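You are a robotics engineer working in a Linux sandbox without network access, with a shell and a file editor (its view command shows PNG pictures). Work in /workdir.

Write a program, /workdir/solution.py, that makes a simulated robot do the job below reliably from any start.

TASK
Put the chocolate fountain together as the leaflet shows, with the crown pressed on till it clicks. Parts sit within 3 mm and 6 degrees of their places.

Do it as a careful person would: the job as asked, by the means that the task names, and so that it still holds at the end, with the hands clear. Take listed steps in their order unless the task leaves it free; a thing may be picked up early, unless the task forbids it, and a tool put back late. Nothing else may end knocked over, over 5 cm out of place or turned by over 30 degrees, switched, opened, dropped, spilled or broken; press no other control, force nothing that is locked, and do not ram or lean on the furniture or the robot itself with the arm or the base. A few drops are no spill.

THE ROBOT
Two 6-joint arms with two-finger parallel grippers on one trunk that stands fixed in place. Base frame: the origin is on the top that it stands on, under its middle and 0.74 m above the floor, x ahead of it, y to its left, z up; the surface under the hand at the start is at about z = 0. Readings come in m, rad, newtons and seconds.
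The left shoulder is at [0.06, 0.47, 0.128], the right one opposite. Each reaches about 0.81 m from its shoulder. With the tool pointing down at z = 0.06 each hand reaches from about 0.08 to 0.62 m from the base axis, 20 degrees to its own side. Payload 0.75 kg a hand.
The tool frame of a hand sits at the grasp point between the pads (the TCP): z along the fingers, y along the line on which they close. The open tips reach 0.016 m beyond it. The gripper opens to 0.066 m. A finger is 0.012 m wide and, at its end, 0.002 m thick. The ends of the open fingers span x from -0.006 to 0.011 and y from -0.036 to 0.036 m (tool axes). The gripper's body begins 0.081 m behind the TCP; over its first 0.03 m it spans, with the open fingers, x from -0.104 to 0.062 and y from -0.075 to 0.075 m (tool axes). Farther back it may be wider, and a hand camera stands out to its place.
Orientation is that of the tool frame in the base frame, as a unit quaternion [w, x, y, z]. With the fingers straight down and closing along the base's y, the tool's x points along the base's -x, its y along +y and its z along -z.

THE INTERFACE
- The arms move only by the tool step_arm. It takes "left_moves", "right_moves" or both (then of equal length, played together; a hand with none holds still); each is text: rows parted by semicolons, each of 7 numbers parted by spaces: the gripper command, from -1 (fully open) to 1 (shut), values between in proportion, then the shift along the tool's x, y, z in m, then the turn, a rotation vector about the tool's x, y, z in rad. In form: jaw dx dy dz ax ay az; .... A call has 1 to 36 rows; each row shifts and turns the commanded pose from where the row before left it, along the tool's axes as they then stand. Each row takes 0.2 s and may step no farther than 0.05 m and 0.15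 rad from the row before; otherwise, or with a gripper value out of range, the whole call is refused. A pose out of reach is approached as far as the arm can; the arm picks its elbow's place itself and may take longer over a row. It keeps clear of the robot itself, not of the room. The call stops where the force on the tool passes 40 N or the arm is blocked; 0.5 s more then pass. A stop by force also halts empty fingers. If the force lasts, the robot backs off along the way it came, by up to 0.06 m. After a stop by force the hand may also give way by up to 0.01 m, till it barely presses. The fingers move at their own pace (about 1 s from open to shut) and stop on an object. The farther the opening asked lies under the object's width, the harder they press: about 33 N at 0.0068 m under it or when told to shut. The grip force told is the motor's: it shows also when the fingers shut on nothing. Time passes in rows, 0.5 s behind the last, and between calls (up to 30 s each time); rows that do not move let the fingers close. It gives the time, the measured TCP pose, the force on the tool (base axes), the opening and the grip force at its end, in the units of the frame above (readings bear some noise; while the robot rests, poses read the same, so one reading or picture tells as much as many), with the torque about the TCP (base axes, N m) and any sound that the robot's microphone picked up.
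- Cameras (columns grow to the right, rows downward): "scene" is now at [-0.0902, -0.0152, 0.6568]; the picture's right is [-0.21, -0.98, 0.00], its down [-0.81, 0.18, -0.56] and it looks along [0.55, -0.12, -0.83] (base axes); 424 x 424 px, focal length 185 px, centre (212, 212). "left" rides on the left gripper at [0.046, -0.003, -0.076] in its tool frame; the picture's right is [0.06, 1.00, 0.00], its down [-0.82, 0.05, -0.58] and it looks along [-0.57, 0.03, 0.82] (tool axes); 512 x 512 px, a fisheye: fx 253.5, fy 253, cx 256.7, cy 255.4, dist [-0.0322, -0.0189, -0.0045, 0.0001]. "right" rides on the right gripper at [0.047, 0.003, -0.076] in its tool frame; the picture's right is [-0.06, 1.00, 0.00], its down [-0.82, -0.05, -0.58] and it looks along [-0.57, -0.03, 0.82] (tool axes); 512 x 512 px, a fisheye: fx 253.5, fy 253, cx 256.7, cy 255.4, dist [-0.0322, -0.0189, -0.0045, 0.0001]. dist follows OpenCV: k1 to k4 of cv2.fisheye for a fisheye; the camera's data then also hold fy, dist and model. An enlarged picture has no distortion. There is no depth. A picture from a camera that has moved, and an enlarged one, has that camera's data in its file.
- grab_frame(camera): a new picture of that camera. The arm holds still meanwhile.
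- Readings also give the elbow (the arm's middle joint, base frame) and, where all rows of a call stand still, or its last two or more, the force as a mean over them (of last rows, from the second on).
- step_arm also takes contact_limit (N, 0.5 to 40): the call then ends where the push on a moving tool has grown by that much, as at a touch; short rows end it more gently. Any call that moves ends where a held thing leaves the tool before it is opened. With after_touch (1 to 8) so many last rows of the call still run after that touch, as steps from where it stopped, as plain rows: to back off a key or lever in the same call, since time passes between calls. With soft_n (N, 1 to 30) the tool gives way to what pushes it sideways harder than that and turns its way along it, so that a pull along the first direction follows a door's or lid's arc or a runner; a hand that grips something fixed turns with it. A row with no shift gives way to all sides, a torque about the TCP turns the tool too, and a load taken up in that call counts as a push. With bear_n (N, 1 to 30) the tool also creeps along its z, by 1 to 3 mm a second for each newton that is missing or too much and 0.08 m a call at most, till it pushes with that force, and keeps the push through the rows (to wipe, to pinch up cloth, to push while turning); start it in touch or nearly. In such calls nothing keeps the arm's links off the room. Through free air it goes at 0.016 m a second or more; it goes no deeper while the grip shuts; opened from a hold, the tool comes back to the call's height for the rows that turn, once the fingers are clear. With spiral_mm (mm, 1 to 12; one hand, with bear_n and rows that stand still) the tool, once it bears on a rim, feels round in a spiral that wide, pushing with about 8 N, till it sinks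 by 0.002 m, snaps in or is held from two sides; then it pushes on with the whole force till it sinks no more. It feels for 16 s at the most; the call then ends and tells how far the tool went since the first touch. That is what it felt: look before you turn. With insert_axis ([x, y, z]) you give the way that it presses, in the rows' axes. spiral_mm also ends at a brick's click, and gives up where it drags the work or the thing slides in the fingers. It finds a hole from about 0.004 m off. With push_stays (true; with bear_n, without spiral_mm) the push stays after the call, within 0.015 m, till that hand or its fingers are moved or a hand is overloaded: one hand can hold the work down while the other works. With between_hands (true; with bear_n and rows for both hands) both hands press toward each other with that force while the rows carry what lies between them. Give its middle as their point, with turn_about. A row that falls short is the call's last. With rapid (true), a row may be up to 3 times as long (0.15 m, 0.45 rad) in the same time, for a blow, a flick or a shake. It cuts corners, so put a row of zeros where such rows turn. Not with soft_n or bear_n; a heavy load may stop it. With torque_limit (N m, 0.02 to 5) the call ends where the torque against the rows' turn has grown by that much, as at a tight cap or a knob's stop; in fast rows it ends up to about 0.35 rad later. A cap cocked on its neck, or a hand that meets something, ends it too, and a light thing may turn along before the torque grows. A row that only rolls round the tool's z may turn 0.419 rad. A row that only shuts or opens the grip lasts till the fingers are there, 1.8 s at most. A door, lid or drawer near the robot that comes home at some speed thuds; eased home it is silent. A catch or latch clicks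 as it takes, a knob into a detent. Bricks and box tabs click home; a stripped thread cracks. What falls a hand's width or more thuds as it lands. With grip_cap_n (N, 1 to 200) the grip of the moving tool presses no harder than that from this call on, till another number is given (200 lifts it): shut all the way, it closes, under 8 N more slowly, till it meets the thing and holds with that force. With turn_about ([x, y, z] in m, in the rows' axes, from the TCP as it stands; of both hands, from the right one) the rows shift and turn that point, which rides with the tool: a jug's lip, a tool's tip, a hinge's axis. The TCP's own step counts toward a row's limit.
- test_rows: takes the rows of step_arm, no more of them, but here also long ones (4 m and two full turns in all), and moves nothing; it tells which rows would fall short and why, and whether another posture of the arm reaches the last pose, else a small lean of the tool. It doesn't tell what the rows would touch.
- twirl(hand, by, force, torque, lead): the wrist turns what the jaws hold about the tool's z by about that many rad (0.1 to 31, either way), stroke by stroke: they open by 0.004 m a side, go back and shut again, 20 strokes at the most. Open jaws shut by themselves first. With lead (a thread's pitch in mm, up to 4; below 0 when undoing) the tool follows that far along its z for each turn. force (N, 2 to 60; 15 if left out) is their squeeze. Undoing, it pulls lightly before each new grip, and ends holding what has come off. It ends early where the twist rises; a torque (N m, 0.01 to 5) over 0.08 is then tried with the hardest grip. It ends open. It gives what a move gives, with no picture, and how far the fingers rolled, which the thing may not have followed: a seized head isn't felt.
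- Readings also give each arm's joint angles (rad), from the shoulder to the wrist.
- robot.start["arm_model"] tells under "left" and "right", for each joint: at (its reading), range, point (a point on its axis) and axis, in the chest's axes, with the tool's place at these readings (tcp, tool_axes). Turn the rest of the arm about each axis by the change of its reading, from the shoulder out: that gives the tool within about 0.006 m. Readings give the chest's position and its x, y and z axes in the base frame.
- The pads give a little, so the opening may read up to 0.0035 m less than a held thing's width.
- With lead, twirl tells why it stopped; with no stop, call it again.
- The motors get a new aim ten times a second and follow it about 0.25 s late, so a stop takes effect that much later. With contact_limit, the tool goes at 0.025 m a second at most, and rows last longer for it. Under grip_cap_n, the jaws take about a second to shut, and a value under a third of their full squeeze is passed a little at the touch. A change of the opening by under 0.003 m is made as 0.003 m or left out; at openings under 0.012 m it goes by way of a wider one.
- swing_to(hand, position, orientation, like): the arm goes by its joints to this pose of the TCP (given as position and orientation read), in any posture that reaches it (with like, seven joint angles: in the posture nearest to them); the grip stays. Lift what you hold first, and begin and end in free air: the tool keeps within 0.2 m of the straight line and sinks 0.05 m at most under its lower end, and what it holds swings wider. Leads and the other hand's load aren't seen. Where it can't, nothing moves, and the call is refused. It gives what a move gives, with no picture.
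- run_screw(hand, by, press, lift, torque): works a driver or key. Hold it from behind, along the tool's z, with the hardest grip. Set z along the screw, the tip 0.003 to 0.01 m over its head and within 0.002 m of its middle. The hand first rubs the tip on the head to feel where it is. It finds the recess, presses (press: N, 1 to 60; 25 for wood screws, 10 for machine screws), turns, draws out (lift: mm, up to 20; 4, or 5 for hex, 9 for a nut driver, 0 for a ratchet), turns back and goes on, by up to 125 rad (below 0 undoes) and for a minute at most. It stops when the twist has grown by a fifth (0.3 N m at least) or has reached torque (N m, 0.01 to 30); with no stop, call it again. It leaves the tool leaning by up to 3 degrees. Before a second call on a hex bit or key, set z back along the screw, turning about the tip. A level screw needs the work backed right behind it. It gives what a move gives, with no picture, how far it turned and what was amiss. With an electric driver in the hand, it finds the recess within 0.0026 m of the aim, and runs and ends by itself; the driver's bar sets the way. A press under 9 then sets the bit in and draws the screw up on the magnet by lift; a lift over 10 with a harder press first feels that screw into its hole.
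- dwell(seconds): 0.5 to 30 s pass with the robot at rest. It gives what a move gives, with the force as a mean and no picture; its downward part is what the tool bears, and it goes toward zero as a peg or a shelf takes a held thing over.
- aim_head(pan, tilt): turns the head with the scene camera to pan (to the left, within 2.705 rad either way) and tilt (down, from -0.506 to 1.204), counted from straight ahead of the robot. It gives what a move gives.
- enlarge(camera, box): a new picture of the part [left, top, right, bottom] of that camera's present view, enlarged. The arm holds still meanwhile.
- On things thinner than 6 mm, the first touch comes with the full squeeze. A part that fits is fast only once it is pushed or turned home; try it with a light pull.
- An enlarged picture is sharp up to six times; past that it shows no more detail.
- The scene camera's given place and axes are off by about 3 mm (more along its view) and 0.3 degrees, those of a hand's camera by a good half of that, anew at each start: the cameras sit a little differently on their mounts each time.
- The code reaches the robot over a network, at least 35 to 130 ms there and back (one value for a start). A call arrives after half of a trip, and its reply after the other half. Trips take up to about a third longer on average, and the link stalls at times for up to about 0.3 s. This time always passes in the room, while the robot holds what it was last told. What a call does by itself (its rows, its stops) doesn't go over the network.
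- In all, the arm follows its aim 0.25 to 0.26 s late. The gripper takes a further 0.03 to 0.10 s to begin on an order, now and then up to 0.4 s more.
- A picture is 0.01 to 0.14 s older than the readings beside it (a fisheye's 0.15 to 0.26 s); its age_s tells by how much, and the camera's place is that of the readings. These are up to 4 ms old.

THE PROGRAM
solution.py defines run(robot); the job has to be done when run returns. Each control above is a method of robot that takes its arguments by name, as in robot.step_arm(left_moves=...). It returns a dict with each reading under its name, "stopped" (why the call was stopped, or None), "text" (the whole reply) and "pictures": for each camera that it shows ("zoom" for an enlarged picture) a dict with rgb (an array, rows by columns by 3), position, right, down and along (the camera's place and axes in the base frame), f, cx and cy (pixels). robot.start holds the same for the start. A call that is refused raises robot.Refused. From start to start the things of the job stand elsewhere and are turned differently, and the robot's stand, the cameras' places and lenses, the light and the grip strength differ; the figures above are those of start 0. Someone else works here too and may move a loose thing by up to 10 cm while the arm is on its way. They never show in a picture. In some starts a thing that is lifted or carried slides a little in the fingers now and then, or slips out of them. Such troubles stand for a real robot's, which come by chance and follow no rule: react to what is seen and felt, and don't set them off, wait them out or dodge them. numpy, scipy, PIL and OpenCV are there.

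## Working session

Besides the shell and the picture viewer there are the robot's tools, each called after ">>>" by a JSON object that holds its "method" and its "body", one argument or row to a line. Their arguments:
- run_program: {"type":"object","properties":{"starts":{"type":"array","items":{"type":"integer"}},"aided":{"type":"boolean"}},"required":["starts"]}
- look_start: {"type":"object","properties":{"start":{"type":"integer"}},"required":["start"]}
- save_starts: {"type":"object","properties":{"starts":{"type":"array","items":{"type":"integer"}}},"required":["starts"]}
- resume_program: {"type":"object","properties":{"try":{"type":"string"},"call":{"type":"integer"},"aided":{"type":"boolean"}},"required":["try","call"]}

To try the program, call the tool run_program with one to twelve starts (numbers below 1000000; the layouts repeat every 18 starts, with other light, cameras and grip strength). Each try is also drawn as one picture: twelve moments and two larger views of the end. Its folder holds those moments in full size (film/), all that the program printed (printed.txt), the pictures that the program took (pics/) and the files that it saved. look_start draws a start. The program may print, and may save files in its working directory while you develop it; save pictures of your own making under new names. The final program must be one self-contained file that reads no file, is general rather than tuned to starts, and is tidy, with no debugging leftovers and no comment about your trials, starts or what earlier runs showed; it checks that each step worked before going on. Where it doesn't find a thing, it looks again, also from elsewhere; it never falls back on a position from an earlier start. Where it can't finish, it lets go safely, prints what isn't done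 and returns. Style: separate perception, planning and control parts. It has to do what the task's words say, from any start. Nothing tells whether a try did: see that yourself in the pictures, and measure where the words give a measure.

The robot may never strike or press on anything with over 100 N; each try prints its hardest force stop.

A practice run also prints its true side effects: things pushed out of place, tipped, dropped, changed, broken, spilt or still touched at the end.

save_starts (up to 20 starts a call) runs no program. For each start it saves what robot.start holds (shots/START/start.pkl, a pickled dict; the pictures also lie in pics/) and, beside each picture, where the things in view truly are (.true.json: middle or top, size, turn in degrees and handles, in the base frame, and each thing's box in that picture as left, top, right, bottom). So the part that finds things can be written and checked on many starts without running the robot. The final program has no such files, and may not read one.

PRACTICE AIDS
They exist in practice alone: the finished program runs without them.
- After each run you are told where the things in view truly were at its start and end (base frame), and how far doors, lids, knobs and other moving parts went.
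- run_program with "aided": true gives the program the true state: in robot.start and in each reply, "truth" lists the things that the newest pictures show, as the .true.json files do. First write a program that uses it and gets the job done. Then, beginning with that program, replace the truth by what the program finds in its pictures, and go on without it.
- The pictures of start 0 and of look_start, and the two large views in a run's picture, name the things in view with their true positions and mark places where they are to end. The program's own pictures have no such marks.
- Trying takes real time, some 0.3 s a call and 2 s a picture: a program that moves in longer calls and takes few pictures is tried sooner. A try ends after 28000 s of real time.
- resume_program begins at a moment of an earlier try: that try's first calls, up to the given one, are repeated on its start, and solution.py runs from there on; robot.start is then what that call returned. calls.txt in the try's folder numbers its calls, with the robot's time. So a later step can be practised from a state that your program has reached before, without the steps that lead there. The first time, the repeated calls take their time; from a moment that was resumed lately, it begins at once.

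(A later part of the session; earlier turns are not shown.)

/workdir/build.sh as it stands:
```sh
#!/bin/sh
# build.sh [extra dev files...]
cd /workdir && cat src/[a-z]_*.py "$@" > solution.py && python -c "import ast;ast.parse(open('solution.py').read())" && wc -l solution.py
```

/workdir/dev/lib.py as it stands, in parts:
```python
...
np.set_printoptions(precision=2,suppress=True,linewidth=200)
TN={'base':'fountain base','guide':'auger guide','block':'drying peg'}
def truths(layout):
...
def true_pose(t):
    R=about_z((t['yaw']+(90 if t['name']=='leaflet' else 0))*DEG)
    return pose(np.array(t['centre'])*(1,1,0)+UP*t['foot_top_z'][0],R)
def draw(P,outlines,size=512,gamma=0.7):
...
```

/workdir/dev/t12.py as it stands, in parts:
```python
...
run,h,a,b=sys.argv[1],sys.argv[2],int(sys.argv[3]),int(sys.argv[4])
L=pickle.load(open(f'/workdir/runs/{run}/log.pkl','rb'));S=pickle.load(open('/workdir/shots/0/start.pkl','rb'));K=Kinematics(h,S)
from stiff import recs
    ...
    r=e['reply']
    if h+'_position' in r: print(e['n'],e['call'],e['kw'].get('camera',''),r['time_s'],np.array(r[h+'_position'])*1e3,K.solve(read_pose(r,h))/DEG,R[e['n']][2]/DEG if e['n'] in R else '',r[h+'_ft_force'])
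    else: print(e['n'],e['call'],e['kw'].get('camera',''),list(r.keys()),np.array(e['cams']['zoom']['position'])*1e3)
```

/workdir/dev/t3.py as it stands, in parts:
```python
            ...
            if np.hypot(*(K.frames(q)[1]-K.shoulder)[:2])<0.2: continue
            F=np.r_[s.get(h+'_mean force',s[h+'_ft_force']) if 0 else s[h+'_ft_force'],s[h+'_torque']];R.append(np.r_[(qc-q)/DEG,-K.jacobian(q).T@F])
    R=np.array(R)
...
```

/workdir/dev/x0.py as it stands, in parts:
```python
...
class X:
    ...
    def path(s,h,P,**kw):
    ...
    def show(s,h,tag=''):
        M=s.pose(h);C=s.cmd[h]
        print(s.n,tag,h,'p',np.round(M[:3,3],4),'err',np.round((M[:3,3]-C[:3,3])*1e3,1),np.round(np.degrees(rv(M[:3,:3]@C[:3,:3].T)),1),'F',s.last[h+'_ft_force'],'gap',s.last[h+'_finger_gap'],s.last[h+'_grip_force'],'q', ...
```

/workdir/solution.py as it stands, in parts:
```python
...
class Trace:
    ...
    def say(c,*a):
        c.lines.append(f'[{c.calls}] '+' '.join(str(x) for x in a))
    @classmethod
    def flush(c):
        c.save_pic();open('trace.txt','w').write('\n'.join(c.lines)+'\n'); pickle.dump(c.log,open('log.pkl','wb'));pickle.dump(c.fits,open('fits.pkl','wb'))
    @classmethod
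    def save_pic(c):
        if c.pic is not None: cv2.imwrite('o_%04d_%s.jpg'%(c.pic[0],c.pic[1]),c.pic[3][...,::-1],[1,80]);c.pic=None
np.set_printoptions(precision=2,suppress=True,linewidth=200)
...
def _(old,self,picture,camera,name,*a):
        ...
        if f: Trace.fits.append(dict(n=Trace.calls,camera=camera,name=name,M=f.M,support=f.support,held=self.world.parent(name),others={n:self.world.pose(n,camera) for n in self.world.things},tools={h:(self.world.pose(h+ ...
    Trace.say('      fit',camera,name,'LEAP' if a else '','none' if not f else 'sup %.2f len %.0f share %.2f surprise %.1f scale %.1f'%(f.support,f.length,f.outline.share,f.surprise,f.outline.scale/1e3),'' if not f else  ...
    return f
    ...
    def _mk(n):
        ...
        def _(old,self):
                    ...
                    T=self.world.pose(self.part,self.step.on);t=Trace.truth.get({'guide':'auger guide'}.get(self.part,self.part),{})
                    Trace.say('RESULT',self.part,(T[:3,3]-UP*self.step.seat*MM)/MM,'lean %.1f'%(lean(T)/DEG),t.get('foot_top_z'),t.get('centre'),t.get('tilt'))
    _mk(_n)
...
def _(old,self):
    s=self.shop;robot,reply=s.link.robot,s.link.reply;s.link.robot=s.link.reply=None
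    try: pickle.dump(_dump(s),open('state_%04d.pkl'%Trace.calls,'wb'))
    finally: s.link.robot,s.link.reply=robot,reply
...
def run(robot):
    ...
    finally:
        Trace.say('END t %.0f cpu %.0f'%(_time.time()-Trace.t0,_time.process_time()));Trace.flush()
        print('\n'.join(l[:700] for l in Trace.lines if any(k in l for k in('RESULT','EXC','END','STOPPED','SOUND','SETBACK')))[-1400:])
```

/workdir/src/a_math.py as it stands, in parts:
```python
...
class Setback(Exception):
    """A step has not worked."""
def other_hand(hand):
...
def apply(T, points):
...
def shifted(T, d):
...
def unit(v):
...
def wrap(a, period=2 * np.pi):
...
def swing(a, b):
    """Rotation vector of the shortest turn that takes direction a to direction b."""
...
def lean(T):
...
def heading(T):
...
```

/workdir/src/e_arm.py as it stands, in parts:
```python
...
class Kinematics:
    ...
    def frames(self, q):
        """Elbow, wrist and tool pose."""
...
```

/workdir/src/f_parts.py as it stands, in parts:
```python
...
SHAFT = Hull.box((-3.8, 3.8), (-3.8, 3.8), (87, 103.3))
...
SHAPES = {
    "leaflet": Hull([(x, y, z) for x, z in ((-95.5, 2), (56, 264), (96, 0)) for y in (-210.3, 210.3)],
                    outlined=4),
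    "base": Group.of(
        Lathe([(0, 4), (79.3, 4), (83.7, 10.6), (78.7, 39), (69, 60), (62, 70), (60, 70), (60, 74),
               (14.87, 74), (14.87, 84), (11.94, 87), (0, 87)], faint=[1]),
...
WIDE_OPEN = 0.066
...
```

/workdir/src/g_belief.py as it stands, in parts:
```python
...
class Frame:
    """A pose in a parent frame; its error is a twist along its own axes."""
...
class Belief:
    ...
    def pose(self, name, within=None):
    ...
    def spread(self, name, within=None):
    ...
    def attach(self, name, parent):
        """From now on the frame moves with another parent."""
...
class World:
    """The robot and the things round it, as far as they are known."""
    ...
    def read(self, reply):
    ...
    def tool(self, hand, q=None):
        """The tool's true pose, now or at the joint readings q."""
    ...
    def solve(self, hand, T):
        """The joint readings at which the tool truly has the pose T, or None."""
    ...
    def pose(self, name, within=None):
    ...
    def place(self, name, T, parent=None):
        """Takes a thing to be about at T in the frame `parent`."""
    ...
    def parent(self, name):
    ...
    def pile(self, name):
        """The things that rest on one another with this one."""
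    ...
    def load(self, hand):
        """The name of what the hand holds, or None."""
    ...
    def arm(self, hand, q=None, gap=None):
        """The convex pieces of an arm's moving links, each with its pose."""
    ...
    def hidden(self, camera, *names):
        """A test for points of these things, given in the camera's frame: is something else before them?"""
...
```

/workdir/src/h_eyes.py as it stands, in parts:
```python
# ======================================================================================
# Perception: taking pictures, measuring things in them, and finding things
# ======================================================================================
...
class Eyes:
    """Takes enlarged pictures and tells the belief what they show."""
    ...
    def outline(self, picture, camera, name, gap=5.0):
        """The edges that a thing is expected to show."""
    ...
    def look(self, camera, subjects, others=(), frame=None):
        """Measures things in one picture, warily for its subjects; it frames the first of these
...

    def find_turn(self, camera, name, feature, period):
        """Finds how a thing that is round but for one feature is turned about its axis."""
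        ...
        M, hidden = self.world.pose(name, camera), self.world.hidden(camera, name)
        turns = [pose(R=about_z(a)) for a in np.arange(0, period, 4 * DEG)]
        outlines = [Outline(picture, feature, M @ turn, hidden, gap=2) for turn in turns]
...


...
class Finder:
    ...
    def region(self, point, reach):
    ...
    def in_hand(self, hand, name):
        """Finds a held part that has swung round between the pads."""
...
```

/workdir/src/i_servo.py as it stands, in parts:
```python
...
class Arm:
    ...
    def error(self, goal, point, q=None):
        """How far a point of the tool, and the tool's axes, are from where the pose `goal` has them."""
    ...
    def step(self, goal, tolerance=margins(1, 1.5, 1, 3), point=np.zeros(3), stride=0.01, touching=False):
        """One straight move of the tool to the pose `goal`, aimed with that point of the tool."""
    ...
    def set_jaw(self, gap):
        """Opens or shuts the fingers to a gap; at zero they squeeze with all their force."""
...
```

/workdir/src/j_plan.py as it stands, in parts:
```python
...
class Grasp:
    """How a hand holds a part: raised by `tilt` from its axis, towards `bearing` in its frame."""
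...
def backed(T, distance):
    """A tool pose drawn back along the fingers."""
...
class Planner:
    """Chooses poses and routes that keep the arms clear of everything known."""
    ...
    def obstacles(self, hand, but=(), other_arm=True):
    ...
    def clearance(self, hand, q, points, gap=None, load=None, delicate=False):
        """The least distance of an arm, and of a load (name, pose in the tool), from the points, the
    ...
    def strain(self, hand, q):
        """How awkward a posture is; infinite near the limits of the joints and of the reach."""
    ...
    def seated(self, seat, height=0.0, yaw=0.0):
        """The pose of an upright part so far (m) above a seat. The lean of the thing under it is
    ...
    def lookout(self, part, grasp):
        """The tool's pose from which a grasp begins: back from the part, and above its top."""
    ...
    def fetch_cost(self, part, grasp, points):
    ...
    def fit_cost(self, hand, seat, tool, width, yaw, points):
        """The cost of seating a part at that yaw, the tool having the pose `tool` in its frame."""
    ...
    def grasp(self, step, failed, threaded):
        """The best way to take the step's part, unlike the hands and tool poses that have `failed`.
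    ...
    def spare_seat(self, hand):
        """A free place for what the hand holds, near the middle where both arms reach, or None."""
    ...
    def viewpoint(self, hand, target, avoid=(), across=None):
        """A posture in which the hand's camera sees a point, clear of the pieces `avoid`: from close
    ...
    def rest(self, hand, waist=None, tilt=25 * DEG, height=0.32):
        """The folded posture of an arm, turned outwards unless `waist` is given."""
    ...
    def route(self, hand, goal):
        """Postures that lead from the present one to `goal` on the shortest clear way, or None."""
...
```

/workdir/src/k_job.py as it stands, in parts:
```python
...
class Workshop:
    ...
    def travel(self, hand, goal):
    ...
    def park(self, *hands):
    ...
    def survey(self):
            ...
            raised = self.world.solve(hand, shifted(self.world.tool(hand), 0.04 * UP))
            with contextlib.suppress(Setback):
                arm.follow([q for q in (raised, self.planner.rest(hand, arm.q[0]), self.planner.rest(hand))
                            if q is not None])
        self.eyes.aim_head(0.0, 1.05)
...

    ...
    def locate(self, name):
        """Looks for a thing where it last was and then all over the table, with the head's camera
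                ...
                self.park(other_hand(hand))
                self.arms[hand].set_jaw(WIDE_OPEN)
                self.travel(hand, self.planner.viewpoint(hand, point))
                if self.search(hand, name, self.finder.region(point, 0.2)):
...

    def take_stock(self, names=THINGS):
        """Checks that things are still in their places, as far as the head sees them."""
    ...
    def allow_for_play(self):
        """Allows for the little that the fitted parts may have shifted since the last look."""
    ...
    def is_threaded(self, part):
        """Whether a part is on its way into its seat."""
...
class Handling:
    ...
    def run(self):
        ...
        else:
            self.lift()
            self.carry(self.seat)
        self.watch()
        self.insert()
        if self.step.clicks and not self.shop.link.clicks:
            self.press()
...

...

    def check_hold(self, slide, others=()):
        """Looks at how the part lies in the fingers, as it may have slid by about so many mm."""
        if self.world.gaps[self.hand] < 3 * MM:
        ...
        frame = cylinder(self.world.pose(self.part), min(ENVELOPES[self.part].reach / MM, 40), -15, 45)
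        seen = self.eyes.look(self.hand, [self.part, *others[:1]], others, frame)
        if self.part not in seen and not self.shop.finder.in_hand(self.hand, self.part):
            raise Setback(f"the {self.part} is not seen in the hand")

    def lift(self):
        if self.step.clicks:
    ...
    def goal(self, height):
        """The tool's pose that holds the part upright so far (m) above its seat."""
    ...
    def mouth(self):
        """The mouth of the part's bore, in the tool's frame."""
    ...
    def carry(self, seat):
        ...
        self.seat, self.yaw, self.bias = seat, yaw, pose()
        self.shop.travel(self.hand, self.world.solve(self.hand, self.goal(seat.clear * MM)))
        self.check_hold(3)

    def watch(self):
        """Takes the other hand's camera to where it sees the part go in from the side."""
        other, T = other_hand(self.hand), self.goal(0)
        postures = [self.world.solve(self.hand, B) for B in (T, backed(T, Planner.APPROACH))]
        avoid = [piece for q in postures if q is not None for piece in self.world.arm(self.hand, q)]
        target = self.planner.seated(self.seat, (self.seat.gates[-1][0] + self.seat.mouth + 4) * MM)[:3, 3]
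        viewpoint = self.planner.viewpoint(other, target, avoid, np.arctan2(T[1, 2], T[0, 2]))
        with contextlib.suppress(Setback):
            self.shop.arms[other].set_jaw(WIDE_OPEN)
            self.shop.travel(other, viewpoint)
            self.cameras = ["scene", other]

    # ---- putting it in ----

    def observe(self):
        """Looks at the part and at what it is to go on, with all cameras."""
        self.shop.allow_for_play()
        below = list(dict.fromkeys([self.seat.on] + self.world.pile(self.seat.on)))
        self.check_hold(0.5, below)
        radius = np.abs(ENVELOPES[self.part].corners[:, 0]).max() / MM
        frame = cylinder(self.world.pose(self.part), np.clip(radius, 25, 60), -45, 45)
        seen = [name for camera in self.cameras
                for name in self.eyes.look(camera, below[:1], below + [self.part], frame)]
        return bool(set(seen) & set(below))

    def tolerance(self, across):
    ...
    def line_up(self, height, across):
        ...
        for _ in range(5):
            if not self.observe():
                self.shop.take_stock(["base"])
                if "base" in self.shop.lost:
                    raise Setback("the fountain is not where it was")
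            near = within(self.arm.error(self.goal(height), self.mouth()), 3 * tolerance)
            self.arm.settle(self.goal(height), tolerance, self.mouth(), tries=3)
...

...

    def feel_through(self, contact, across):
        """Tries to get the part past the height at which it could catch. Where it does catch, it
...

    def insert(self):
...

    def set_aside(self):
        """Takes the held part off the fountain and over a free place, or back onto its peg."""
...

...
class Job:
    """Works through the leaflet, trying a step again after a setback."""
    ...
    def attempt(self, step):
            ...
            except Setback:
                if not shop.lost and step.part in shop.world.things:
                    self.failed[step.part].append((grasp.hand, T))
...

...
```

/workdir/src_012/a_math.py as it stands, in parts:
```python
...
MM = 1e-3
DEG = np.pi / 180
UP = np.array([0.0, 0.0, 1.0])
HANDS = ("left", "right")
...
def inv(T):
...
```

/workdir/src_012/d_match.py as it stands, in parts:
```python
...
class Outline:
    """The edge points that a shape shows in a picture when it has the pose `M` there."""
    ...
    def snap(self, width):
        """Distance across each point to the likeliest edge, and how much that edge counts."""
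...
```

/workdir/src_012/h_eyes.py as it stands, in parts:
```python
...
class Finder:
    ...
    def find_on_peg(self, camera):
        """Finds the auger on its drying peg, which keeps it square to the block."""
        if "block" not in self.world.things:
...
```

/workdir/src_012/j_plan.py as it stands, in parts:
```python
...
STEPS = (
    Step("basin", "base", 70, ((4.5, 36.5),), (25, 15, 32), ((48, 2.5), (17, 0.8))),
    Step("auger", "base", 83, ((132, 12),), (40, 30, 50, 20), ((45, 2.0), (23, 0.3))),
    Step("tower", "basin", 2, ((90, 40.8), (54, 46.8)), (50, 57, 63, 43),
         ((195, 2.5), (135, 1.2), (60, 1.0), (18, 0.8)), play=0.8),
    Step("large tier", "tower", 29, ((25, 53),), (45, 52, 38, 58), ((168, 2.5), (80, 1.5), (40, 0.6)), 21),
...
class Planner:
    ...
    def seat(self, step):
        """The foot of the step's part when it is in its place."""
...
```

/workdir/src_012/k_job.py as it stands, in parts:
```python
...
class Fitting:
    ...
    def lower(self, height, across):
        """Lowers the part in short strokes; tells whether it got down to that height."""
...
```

```bash
cd /workdir; python - <<'E'
def sub(f,a,b):
    s=open(f).read(); assert s.count(a)==1,(f,a); open(f,'w').write(s.replace(a,b))
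f='src/k_job.py'
sub(f,'''            self.lift()
            self.carry(self.seat)
        self.watch()
        self.insert()
        if''','''            self.lift()
            self.bring()
        self.watch()
        self.insert()
        if''')
sub(f,'''        self.shop.travel(self.hand, self.world.solve(self.hand, self.goal(seat.clear * MM)))
        self.check_hold(3)
''','''        self.shop.travel(self.hand, self.world.solve(self.hand, self.goal(seat.clear * MM)))
        self.check_hold(3)

    def bring(self):
        """Carries the part over the fountain, which is looked for again if it is not there."""
        for _ in range(3):
            self.carry(self.seat)
            if self.observe():
                return
            if not self.shop.locate("base"):
                break
        raise Setback("the fountain is not where it was")
''')
sub(f,'''        seen = self.eyes.look(self.hand, [self.part, *others[:1]], others, frame)
        if self.part not in seen and not self.shop.finder.in_hand(self.hand, self.part):
            raise Setback(f"the {self.part} is not seen in the hand")
''','''        seen = self.eyes.look(self.hand, [self.part, *others[:1]], others, frame)
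        if self.part not in seen and not self.shop.finder.in_hand(self.hand, self.part):
            raise Setback(f"the {self.part} is not seen in the hand")
        return seen
''')
sub(f,'''        """Looks at how the part lies in the fingers, as it may have slid by about so many mm."""''',
'''        """Looks at how the part lies in the fingers, as it may have slid by about so many mm, and at
        the other things; returns what it has seen."""''')
sub(f,'''        """Looks at the part and at what it is to go on, with all cameras."""
        self.shop.allow_for_play()
        below = list(dict.fromkeys([self.seat.on] + self.world.pile(self.seat.on)))
        self.check_hold(0.5, below)
''','''        """Looks at the part and at what it is to go on, with all cameras; tells whether that is there."""
        self.shop.allow_for_play()
        below = list(dict.fromkeys([self.seat.on] + self.world.pile(self.seat.on)))
        seen = self.check_hold(0.5, below)
''')
sub(f,'''        seen = [name for camera in self.cameras
                for name in self.eyes.look(camera, below[:1], below + [self.part], frame)]
        return bool(set(seen) & set(below))
''','''        for camera in self.cameras:
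            for name, support in self.eyes.look(camera, below[:1], below + [self.part], frame).items():
                seen[name] = max(support, seen.get(name, 0))
        return max(seen.get(name, 0) for name in below) > Eyes.FAIR_SUPPORT
''')
sub(f,'''            if not self.observe():
                self.shop.take_stock(["base"])
                if "base" in self.shop.lost:
                    raise Setback("the fountain is not where it was")
''','''            if not self.observe() and not self.observe():
                raise Setback(f"the {self.seat.on} is not where it was")
''')
sub(f,'''            self.cameras = ["scene", other]
''','''            self.cameras = ["scene", other]
            if self.part == "auger" and self.seat.on == "base" and not self.shop.is_threaded(self.part):
                self.eyes.find_turn(other, "base", SHAFT, 90 * DEG)
''')
sub(f,'''        self.arms[hand].set_jaw(WIDE_OPEN)
                self.travel''','''        self.arms[hand].set_jaw(WIDE_OPEN)
                self.travel''')
sub(f,'''            with contextlib.suppress(Setback):
                self.park(other_hand(hand))
''','''            if self.world.load(hand):
                continue
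            with contextlib.suppress(Setback):
                self.park(other_hand(hand))
''')
sub(f,'''                if not shop.lost and step.part in shop.world.things:''','''                if step.part not in shop.lost and step.part in shop.world.things:''')
sub('src/h_eyes.py','for a in np.arange(0, period, 4 * DEG)]','for a in np.arange(-period / 2, period / 2, 3 * DEG)]')
E
cat > dev/trace.py <<'E'
# ---- development only ----
import pickle, json, os, traceback, time as _time
RESUME=None
class Trace:
    lines=[]; calls=0; log=[]; pic=None; t0=_time.time(); truth={}; fits=[]; jolted=False; job=None
    @classmethod
    def say(c,*a):
        c.lines.append(f'[{c.calls}] '+' '.join(str(x) for x in a))
    @classmethod
    def flush(c):
        c.save_pic();open('trace.txt','w').write('\n'.join(c.lines)+'\n'); pickle.dump(c.log,open('log.pkl','wb'));pickle.dump(c.fits,open('fits.pkl','wb'))
    @classmethod
    def save_pic(c):
        if c.pic is not None: cv2.imwrite('o_%04d_%s.jpg'%(c.pic[0],c.pic[1]),c.pic[3][...,::-1],[1,75]);c.pic=None
np.set_printoptions(precision=2,suppress=True,linewidth=200)
def _wrap(cls,name):
    def deco(f):
        old=getattr(cls,name);setattr(cls,name,lambda self,*a,**k:f(old,self,*a,**k))
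    return deco
def _u(e): return np.r_[e[:3]/MM,e[3:]/DEG]
_TN={'base':'fountain base','guide':'auger guide','block':'drying peg'}
_old_init=Setback.__init__
def _init(self,*a): Trace.say('SETBACK',*a);_old_init(self,*a)
Setback.__init__=_init
@_wrap(Link,'call')
def _(old,self,control,**kw):
    r=old(self,control,**kw);Trace.calls+=1
    Trace.log.append(dict(n=Trace.calls,call=control,kw=kw,reply={k:v for k,v in r.items() if k!='pictures'},cams={c:{k:v for k,v in p.items() if k!='rgb'} for c,p in r['pictures'].items()}))
    for t in r.get('truth',[]):
        o=Trace.truth.get(t['name']);n={v:k for k,v in _TN.items()}.get(t['name'],t['name']);w=self.world
        if o and np.linalg.norm(np.subtract(o['centre'],t['centre']))>0.004 and not (n in w.things and w.parent(n) in ('left tool','right tool')): Trace.say('TRUTH',n,o['centre'],'->',t['centre'],'tilt',t.get('tilt'))
        Trace.truth[t['name']]=t
    for l in r['text'].split('\n'):
        if any(w in l.lower() for w in ('click','thud','sound','crack','heard')): Trace.say('SOUND',l)
    if Trace.calls%100==0: Trace.flush()
    return r
@_wrap(Eyes,'jolt')
def _(old,self,*a): Trace.jolted=True;return old(self,*a)
@_wrap(Eyes,'fit')
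def _(old,self,picture,camera,name):
    M0=self.world.pose(name,camera);f=old(self,picture,camera,name)
    if picture.size[0]<600 and picture.size[1]<600:
        k=640/picture.size[0]
        if Trace.pic is None or Trace.pic[2] is not picture:
            Trace.save_pic()
            Trace.pic=(Trace.calls,camera,picture,cv2.resize((255*(picture.rgb/255.)**.7).astype(np.uint8),None,fx=k,fy=k,interpolation=cv2.INTER_CUBIC))
            cv2.putText(Trace.pic[3],'%d %s'%(Trace.calls,camera),(5,20),0,.7,(255,255,0),2)
        o=f.outline if f else Outline(picture,SHAPES[name],M0,self.world.hidden(camera,name))
        if len(o) and (not Trace.jolted or f and f.support>.45):
            for u,w in zip(o.pixels,o.snap(o.grain)[1]): cv2.circle(Trace.pic[3],tuple(np.rint(((u+.5)*k-.5)*8).astype(int)),9,(((0,255,0) if not Trace.jolted else (255,255,0)) if w>.2 else (255,0,0)) if f else (0,128,255),-1,cv2.LINE_AA,3)
        if f: Trace.fits.append(dict(n=Trace.calls,camera=camera,name=name,M=f.M,support=f.support,jolt=Trace.jolted,held=self.world.parent(name),others={n:self.world.pose(n,camera) for n in self.world.things},tools={h:(self.world.pose(h+' tool',camera),self.world.gaps[h]) for h in HANDS}))
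    Trace.say('      fit',camera,name,'LEAP' if Trace.jolted else '','none' if not f else 'sup %.2f len %.0f share %.2f surprise %.1f scale %.1f'%(f.support,f.length,f.outline.share,f.surprise,f.outline.scale/1e3),'' if not f else _u(f.twist))
    Trace.jolted=False
    return f
@_wrap(Arm,'follow')
def _(old,self,w,*a,**k):
    q0=self.q;r=old(self,w,*a,**k);T=self.kinematics.tool(w[-1]);A=self.kinematics.tool(self.q)
    Trace.say('    move',self.hand,len(w),'dq',(w[-1]-q0)/DEG,'miss',(self.q-w[-1])/DEG,(A[:3,3]-T[:3,3])/MM,'F',self.link.reply.get(self.hand+'_ft_force'));return r
@_wrap(Arm,'push')
def _(old,self,q,force,point):
    try: return old(self,q,force,point)
    finally:
        T=self.kinematics.tool(q);A=self.kinematics.tool(self.q);r=self.link.reply
        Trace.say('  PUSH',force[2],'dq',(self.q-q)/DEG,'d',(apply(A@inv(T),point)-point)/MM,'F',r.get(self.hand+'_mean force') or r.get(self.hand+'_ft_force'),'T',r.get(self.hand+'_torque'),'gap',self.world.gaps[self.hand])
@_wrap(Arm,'set_jaw')
def _(old,self,g):
    old(self,g);Trace.say('    jaw',self.hand,g,self.world.gaps[self.hand],self.link.reply.get(self.hand+'_grip_force'))
def _off(self): return _u(-self.arm.error(self.goal(0),self.mouth()))
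@_wrap(Handling,'observe')
def _(old,self):
    r=old(self);S=self.world.belief.spread(self.part,self.seat.on)
    Trace.say('  OBS',self.part,r,'off',_off(self),'sd',_u(np.sqrt(S.diagonal()))[:5],'on lean %.1f'%(lean(self.world.pose(self.seat.on))/DEG));return r
@_wrap(Handling,'move')
def _(old,self,h,*a,**k):
    old(self,h,*a,**k);Trace.say('   stroke %.1f'%(h/MM),_off(self))
@_wrap(Handling,'feel_through')
def _(old,self,c,a):
    r=old(self,c,a);Trace.say('  GATE',self.part,'%.1f'%(c/MM),r);return r
@_wrap(Handling,'check_hold')
def _(old,self,*a):
    r=old(self,*a);G=self.world.pose(self.part,self.tool);N=inv(self.grasp.tool);p=UP*(self.grasp.tips+8)*MM
    Trace.say('    hold',(apply(G,p)-apply(N,p))/MM,swing(N[:3,2],G[:3,2])/DEG,'gap',self.world.gaps[self.hand]);return r
for _n in ('fetch','lift','carry','watch','insert','press','let_go','abandon','set_aside','sink'):
    def _mk(n):
        @_wrap(Handling,n)
        def _(old,self,*a):
            g=self.grasp;Trace.say('==',n,self.part,'%s tips %g tilt %.0f bearing %.0f'%(g.hand,g.tips,g.tilt/DEG,g.bearing/DEG) if n=='fetch' else '','t %.0f'%(_time.time()-Trace.t0))
            if n=='press': pickle.dump(dict(_dump(Trace.job),handling=(vars(g),self.cameras,self.yaw)),open('state_%04d_press.pkl'%Trace.calls,'wb'))
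            try: return old(self,*a)
            finally:
                if n=='let_go':
                    T=self.world.pose(self.part,self.seat.on);t=Trace.truth.get(_TN.get(self.part,self.part),{})
                    Trace.say('RESULT',self.part,(T[:3,3]-UP*self.seat.rise*MM)/MM,'lean %.1f'%(lean(T)/DEG),t.get('foot_top_z'),t.get('centre'),t.get('tilt'))
    _mk(_n)
@_wrap(Workshop,'search')
def _(old,self,camera,name,region,*a):
    t=_time.process_time();r=old(self,camera,name,region,*a);T=self.world.pose(name) if r else None
    Trace.say('SEARCH' if not a else '  search',camera,name,region.ravel(),r,'' if not r else '%s lean %.0f on %s'%(T[:3,3]/MM,lean(T)/DEG,self.world.parent(name)),'cpu %.0f'%(_time.process_time()-t));return r
@_wrap(Eyes,'find_turn')
def _(old,self,camera,name,*a):
    h=heading(self.world.pose(name));old(self,camera,name,*a);Trace.say('  turn',camera,name,'%.1f -> %.1f'%(h/DEG,heading(self.world.pose(name))/DEG),Trace.truth.get(_TN.get(name,name),{}).get('yaw'))
@_wrap(Job,'attempt')
def _(old,self,step):
    Trace.job=self;pickle.dump(_dump(self),open('state_%04d.pkl'%Trace.calls,'wb'));return old(self,step)
def _dump(job):
    s=job.shop;b=s.belief;w=s.world
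    return dict(calls=Trace.calls,P=b.P,slots=b.slots,frames={k:(f.parent,f.T,getattr(f,'q',None),getattr(f,'offsets',None)) for k,f in b.frames.items()},world={k:getattr(w,k) for k in ('things','gaps','angles','mounts')},
        lenses={k:(l.size,l.stated,l.focal,l.centre,l.dist) for k,l in w.lenses.items()},kin={h:vars(k) for h,k in w.kinematics.items()},shop={k:getattr(s,k) for k in ('stack','lost','handled')},clicks=s.link.clicks,
        arms={h:{k:getattr(a,k) for k in ('command','adrift','jaw','gains','doubt')} for h,a in s.arms.items()},job=dict(attempts=job.attempts,failed=job.failed))
def _load(robot,d):
    class R: pass
    fake=R();fake.start=pickle.load(open('/workdir/shots/0/start.pkl','rb'));job=Job(fake);s=job.shop;s.link.robot=robot;s.link.reply=getattr(robot,'start',None);b=s.belief;w=s.world
    for h,v in d['kin'].items(): vars(w.kinematics[h]).update(v)
    b.P,b.slots=d['P'],d['slots']
    for k,(p,T,q,o) in d['frames'].items():
        if q is None: b.frames[k]=Frame(p,T)
        else: b.frames[k].q,b.frames[k].offsets=q,o
    vars(w).update(d['world']);vars(s).update(d['shop']);vars(job).update(d['job']);s.link.clicks=d['clicks']
    for k,v in d['lenses'].items(): l=w.lenses[k];l.size,l.stated,l.focal,l.centre,l.dist=v
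    for h,v in d['arms'].items(): vars(s.arms[h]).update(v)
    Trace.calls=d['calls'];Trace.job=job;s.survey=lambda:None;return job
def _main(robot):
    if RESUME:
        job=_load(robot,pickle.load(open(RESUME,'rb')));job.attempts={k:0 for k in job.attempts};job.run()
    else: Job(robot).run()
def run(robot):
    try: _main(robot)
    except Exception: Trace.say('EXC',traceback.format_exc()[-900:])
    finally:
        Trace.say('END t %.0f cpu %.0f'%(_time.time()-Trace.t0,_time.process_time()));Trace.flush()
        print('\n'.join((l[:110] if 'EXC' not in l else l[-300:]) for l in Trace.lines if any(k in l for k in('EXC','END','SOUND','SETBACK')))[-700:])
E
cat > dev/t10.py <<'E'
from lib import *
def true_world(i):
    w=World(pickle.load(open(f'/workdir/shots/{i}/start.pkl','rb')));TT=truths(i)
    for n in SHAPES:
        t=TT.get(TN.get(n,n)) or dict(name='leaflet',centre=[.67,.2,0],yaw=-90,foot_top_z=[0]);w.place(n,true_pose(t))
    P=Planner(w)
    for h in HANDS: w.belief.frames[h+' joints'].q=P.rest(h)
    return w,P
def setq(w,h,q): w.belief.frames[h+' joints'].q=q
def plan(w,P,st):
    t=time.time();g=P.grasp(st,[],False);t=time.time()-t
    if not g: print('  ',st.part,'NONE');return
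    h=g.hand;o=other_hand(h);t1=time.time();T=w.pose(st.part)@g.tool;fc=P.fetch_cost(st.part,g,P.obstacles(h,[st.part]))
    r1=P.route(h,w.solve(h,P.lookout(st.part,g)));qp=w.solve(h,T);setq(w,h,qp);w.gaps[h]=g.width*MM
    w.belief.attach(st.part,h+' tool');setq(w,h,w.solve(h,shifted(T,.04*UP)));yaw=P.yaw(h,st.seat)
    if yaw is None: print('  ',st.part,h,'NO YAW; spare',P.spare_seat(h));setq(w,h,P.rest(h));return
    S=P.seated(st.seat,0,yaw)@g.tool;qs=w.solve(h,S);c=P.fit_cost(h,st.seat,g.tool,g.width*MM,yaw,P.obstacles(h,other_arm=False))
    qt=w.solve(h,shifted(S,st.seat.clear*MM*UP));r2=P.route(h,qt);setq(w,h,qt)
    avoid=w.arm(h,qs)+w.arm(h,w.solve(h,backed(S,P.APPROACH)));ac=np.arctan2(S[1,2],S[0,2])
    tg=P.seated(st.seat,(st.seat.gates[-1][0]+st.seat.mouth+4)*MM)[:3,3];v=P.viewpoint(o,tg,avoid,ac);r3=v is not None and P.route(o,v)
    vv=''
    if v is not None:
        e=apply(w.tool(o,v),w.mounts[o][:3,3])-tg;vv=f'far {np.linalg.norm(e):.2f} rise {np.arcsin(unit(e)[2])/DEG:.0f} across {abs(wrap(np.arctan2(-e[1],-e[0])-ac))/DEG:.0f}'
    w.place(st.part,pose(UP*st.seat.rise*MM),st.seat.on);setq(w,h,w.solve(h,backed(S,P.APPROACH)));r4=P.route(h,P.rest(h))
    print(f'   {st.part:11s} {h:5s} tips {g.tips} tilt {g.tilt/DEG:.0f} cost {fc:.1f} {c:.1f} pick {np.round(qp[2:5]/DEG)} fit {np.round(qs[2:5]/DEG)} routes {r1 and len(r1)} {r2 and len(r2)} {r3 and len(r3)} {r4 and len(r4)} {vv} t {t:.1f} {time.time()-t1:.1f}',flush=True)
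    setq(w,h,P.rest(h));w.gaps[h]=.066
if __name__=='__main__':
  for i in map(int,sys.argv[1:]):
    w,P=true_world(i);print('start',i,'rest clearance',P.clearance('left',P.rest('left'),P.obstacles('left')))
    for st in STEPS:
        plan(w,P,st);w.place(st.part,pose(UP*st.seat.rise*MM),st.seat.on)
E
./build.sh dev/trace.py; cd dev; (OMP_NUM_THREADS=1 python t10.py 0 1 2 3 4 5 6 7 8 > /tmp/a.txt 2>&1 &  OMP_NUM_THREADS=1 python t10.py 9 10 11 12 13 14 15 16 17 > /tmp/b.txt 2>&1; wait); head -20 /tmp/a.txt; cat /tmp/a.txt /tmp/b.txt | grep -i "none\|false\|NO YAW\|Error"; cat /tmp/a.txt /tmp/b.txt | awk '{for(i=1;i<NF;i++) if($i=="cost" && ($(i+1)>3 || $(i+2)>3)) print}'
```

```text
2400 solution.py
start 0 rest clearance 0.06
   basin       left  tips 5 tilt 25 cost 0.3 2.5 pick [122.  29.  28.] fit [ 56. -24.  74.] routes 1 2 1 1 far 0.23 rise 18 across 87 t 1.2 3.2
   auger       right tips 132 tilt 40 cost 0.0 0.0 pick [103.  10.  30.] fit [110. -11.  42.] routes 1 3 1 1 far 0.23 rise 18 across 115 t 1.0 2.5
   tower       right tips 90 tilt 50 cost 0.9 1.2 pick [ 72. -45.  94.] fit [125. -49.  28.] routes 1 2 1 2 far 0.23 rise 28 across 90 t 2.2 2.5
   large tier  right tips 25 tilt 45 cost 1.2 2.7 pick [135.  28.  77.] fit [124.  49.  31.] routes 1 3 2 1 far 0.19 rise 18 across 130 t 1.8 4.8
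   middle tier right tips 25 tilt 45 cost 1.8 2.3 pick [138.  29.  75.] fit [122.  29.  28.] routes 1 2 2 1 far 0.19 rise 18 across 120 t 1.8 5.3
   small tier  right tips 25 tilt 45 cost 0.6 2.1 pick [81. 52. 34.] fit [118.   5.  31.] routes 1 3 1 1 far 0.23 rise 18 across 110 t 2.3 2.7
   crown       left  tips 8 tilt 35 cost 1.3 0.6 pick [130.  10.  75.] fit [ 58. -15.  67.] routes 1 3 2 1 far 0.19 rise 18 across 113 t 1.2 6.3
   guide       left  tips 19 tilt 35 cost 0.9 2.3 pick [133.  43.  56.] fit [ 54. -15.  70.] routes 1 2 2 1 far 0.19 rise 18 across 113 t 1.5 6.4
start 1 rest clearance 0.06
   basin       right tips 5 tilt 25 cost 0.4 2.3 pick [43.  0. 56.] fit [105.  23.  47.] routes 1 2 1 1 far 0.28 rise 18 across 130 t 1.9 2.9
   auger       right tips 132 tilt 40 cost 0.1 0.1 pick [120. -21.  30.] fit [104.  19.  45.] routes 1 3 1 1 far 0.23 rise 28 across 120 t 1.2 2.2
   tower       right tips 90 tilt 50 cost 0.9 1.2 pick [ 80. -43.  95.] fit [117.  54.  35.] routes 1 3 1 1 far 0.23 rise 28 across 130 t 2.2 2.9
   large tier  right tips 25 tilt 45 cost 1.1 2.6 pick [124.  35.  76.] fit [120.  40.  24.] routes 1 3 2 1 far 0.19 rise 18 across 120 t 1.9 5.3
   middle tier NONE
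   small tier  left  tips 25 tilt 45 cost 0.2 2.1 pick [47. -6. 33.] fit [ 86. -15.  38.] routes 1 3 2 1 far 0.23 rise 18 across 100 t 2.0 3.7
   crown       left  tips 8 tilt 35 cost 1.0 0.4 pick [140. -41.  57.] fit [ 63. -15.  65.] routes 1 2 2 1 far 0.19 rise 18 across 110 t 1.4 5.7
   guide       left  tips 19 tilt 35 cost 0.6 2.0 pick [112. -48.  32.] fit [ 60. -15.  68.] routes 1 2 2 1 far 0.19 rise 18 across 110 t 1.3 5.0
start 2 rest clearance 0.06
   basin       left  tips 5 tilt 15 cost 0.1 2.4 pick [150.  -2.  28.] fit [ 77. -15.  70.] routes 1 2 2 1 far 0.23 rise 18 across 95 t 1.5 3.6
   middle tier NONE
   guide       left  tips 19 tilt 55 cost 1.0 3.3 pick [80. 53. 83.] fit [ 60. -29.  45.] routes 1 3 1 1 far 0.19 rise 18 across 109 t 1.0 2.8
```

```bash
cd /workdir/dev; cat > /tmp/t.py <<'E'
import sys;sys.path.insert(0,'/workdir/dev')
from t10 import *
w,P=true_world(1)
for st in STEPS[:4]: w.place(st.part,pose(UP*st.seat.rise*MM),st.seat.on)
st=STEPS[4];print(w.pose(st.part)[:3,3],{n:w.pose(n)[:2,3] for n in w.things})
for h in HANDS:
  pts=P.obstacles(h,[st.part],False)
  for tilt in (45,38,30,22):
    out=[]
    for b in P.BEARINGS:
        g=Grasp(h,25,47,tilt*DEG,b);T=w.pose(st.part)@g.tool;qs=[w.solve(h,B) for B in (T,backed(T,.035),backed(T,.08),shifted(T,.04*UP))]
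        s=max(P.strain(h,q) for q in qs)
        if s<np.inf: out.append((int(b/DEG),round(s,1),[int(1000*P.clearance(h,q,pts,.066,delicate=True)) for q in qs]))
    print(h,tilt,out)
E
python /tmp/t.py; cd ..; python - <<'E'
import json,glob
for i in range(18):
    T={}
    for f in glob.glob(f'shots/{i}/pics/*.true.json'):
        for t in json.load(open(f))['things']: T[t['name']]=t
    import math
    print(i,[(n[:6],round(math.hypot(t['centre'][0]-.06,abs(t['centre'][1])-.47),2)) for n,t in T.items() if math.hypot(t['centre'][0]-.06,abs(t['centre'][1])-.47)<.2])
E
```

```text
[ 0.23 -0.48  0.  ] {'leaflet': array([0.62, 0.23]), 'base': array([ 0.25, -0.06]), 'basin': array([ 0.25, -0.06]), 'block': array([ 0.43, -0.25]), 'auger': array([ 0.25, -0.06]), 'tower': array([ 0.25, -0.06]), 'large tier': array([ 0.25, -0.06]), 'middle tier': array([ 0.23, -0.48]), 'small tier': array([ 0.51, -0.09]), 'crown': array([0.25, 0.32]), 'guide': array([0.46, 0.22])}
left 45 []
left 38 []
left 30 []
left 22 []
right 45 [(40, np.float64(1.3), [-3, 29, 60, 13]), (50, np.float64(1.3), [-7, 21, 51, 7]), (59, np.float64(1.2), [-8, 16, 39, 8]), (70, np.float64(1.2), [-7, 12, 32, 6]), (80, np.float64(1.2), [-7, 6, 29, 2]), (90, np.float64(1.2), [-9, 3, 20, -1]), (100, np.float64(1.2), [-13, -12, 9, -17]), (110, np.float64(1.2), [-23, -20, -14, -23]), (119, np.float64(1.2), [-31, -30, -27, -31]), (130, np.float64(1.2), [-43, -45, -38, -44]), (140, np.float64(1.2), [-48, -48, -48, -49]), (150, np.float64(1.2), [-48, -49, -50, -47]), (220, np.float64(1.2), [-53, -53, -50, -48]), (230, np.float64(1.2), [-48, -48, -48, -47]), (239, np.float64(1.2), [-46, -50, -48, -48]), (250, np.float64(1.2), [-40, -40, -33, -40]), (260, np.float64(1.2), [-28, -28, -18, -28]), (270, np.float64(1.2), [-19, -18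, 1, -20]), (280, np.float64(1.2), [-11, -10, 10, -14]), (290, np.float64(1.2), [-7, 7, 23, 1]), (300, np.float64(1.2), [-9, 11, 32, 7]), (310, np.float64(1.2), [-6, 14, 36, 8]), (320, np.float64(1.2), [-6, 18, 41, 8]), (330, np.float64(1.3), [-4, 25, 60, 10])]
right 38 [(40, np.float64(1.3), [-6, 26, 59, 15]), (50, np.float64(1.2), [-10, 20, 43, 8]), (59, np.float64(1.2), [-9, 15, 35, 8]), (70, np.float64(1.2), [-8, 12, 29, 3]), (80, np.float64(1.1), [-7, 6, 22, -1]), (90, np.float64(1.1), [-9, 2, 13, -12]), (100, np.float64(1.1), [-18, -13, -5, -18]), (110, np.float64(1.1), [-25, -21, -16, -25]), (119, np.float64(1.1), [-31, -30, -27, -31]), (130, np.float64(1.0), [-42, -44, -39, -42]), (140, np.float64(1.0), [-49, -47, -45, -49]), (150, np.float64(1.0), [-47, -48, -46, -46]), (160, np.float64(0.9), [-53, -53, -49, -43]), (220, np.float64(0.9), [-49, -49, -48, -46]), (230, np.float64(1.0), [-48, -49, -47, -47]), (239, np.float64(1.0), [-45, -49, -42, -45]), (250, np.float64(1.1), [-40, -40, -34, -40]), (260, np.float64(1.1), [-28, -28, -18, -28]), (270, np.float64(1.1), [-20, -19, -8, -20]), (280, np.float64(1.1), [-14, -12, 7, -16]), (290, np.float64(1.1), [-7, 6, 15, -11]), (300, np.float64(1.1), [-10, 11, 25, 1]), (310, np.float64(1.2), [-9, 12, 32, 6]), (320, np.float64(1.2), [-9, 17, 38, 10]), (330, np.float64(1.2), [-7, 23, 46, 13]), (340, np.float64(1.3), [-2, 28, 60, 19])]
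right 30 [(29, np.float64(1.3), [1, 24, 49, 25]), (40, np.float64(1.2), [-5, 21, 49, 15]), (50, np.float64(1.2), [-10, 18, 37, 7]), (59, np.float64(1.1), [-10, 12, 30, 5]), (70, np.float64(1.1), [-9, 8, 22, -1]), (80, np.float64(1.0), [-7, 2, 14, -5]), (90, np.float64(1.0), [-16, -12, 5, -17]), (100, np.float64(0.9), [-22, -18, -5, -22]), (110, np.float64(0.9), [-25, -25, -16, -25]), (119, np.float64(0.9), [-31, -31, -28, -31]), (130, np.float64(0.8), [-39, -43, -34, -40]), (140, np.float64(0.7), [-42, -49, -41, -42]), (150, np.float64(0.6), [-40, -48, -45, -38]), (160, np.float64(0.5), [-40, -46, -46, -34]), (170, np.float64(0.4), [-46, -46, -44, -33]), (180, np.float64(0.1), [-46, -46, -43, -39]), (190, np.float64(0.0), [-47, -47, -44, -37]), (200, np.float64(0.2), [-46, -46, -44, -35]), (210, np.float64(0.4), [-43, -43, -46, -31]), (220, np.float64(0.6), [-38, -48, -47, -36]), (230, np.float64(0.7), [-42, -49, -45, -41]), (239, np.float64(0.8), [-40, -46, -39, -40]), (250, np.float64(0.8), [-38, -40, -34, -37]), (260, np.float64(0.9), [-28, -28, -20, -28]), (270, np.float64(0.9), [-22, -20, -12, -21]), (280, np.float64(1.0), [-17, -14, -3, -17]), (290, np.float64(1.0), [-8, -8, 8, -13]), (300, np.float64(1.0), [-11, 5, 16, -1]), (310, np.float64(1.1), [-9, 11, 25, 1]), (320, np.float64(1.1), [-9, 16, 33, 8]), (330, np.float64(1.2), [-7, 19, 40, 12]), (340, np.float64(1.3), [-1, 23, 46, 19])]
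right 22 [(29, np.float64(1.3), [-16, 8, 33, 11]), (40, np.float64(1.2), [-15, 6, 34, 8]), (50, np.float64(1.1), [-10, 3, 34, 7]), (59, np.float64(1.0), [-11, 5, 23, 2]), (70, np.float64(1.0), [-10, 2, 13, -4]), (80, np.float64(0.9), [-14, -3, 4, -15]), (90, np.float64(0.9), [-22, -17, -1, -22]), (100, np.float64(0.8), [-22, -22, -6, -22]), (110, np.float64(0.7), [-25, -25, -16, -25]), (119, np.float64(0.7), [-31, -31, -24, -31]), (130, np.float64(0.6), [-39, -41, -26, -39]), (140, np.float64(0.5), [-35, -42, -35, -35]), (150, np.float64(0.4), [-32, -39, -44, -33]), (160, np.float64(0.3), [-31, -37, -39, -26]), (170, np.float64(0.1), [-33, -39, -39, -31]), (180, np.float64(0.0), [-35, -42, -38, -34]), (190, np.float64(0.0), [-35, -43, -39, -34]), (200, np.float64(0.1), [-33, -40, -38, -31]), (210, np.float64(0.2), [-29, -37, -38, -30]), (220, np.float64(0.3), [-29, -38, -40, -28]), (230, np.float64(0.4), [-33, -43, -39, -36]), (239, np.float64(0.5), [-36, -40, -33, -37]), (250, np.float64(0.6), [-34, -38, -23, -34]), (260, np.float64(0.7), [-28, -28, -18, -27]), (270, np.float64(0.8), [-22, -22, -12, -22]), (280, np.float64(0.8), [-19, -17, -5, -19]), (290, np.float64(0.9), [-17, -13, 3, -17]), (300, np.float64(0.9), [-12, 0, 7, -12]), (310, np.float64(1.0), [-9, 5, 15, 0]), (320, np.float64(1.1), [-6, 4, 26, 4]), (330, np.float64(1.1), [-13, 5, 37, 9]), (340, np.float64(1.2), [-16, 6, 33, 10])]
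0 [('large ', 0.2), ('middle', 0.18), ('crown', 0.2)]
1 [('middle', 0.17)]
2 []
3 []
4 [('middle', 0.19)]
5 []
6 []
7 [('large ', 0.2)]
8 [('crown', 0.2)]
9 []
10 []
11 []
12 []
13 []
14 []
15 [('middle', 0.18)]
16 [('crown', 0.19)]
17 []
```

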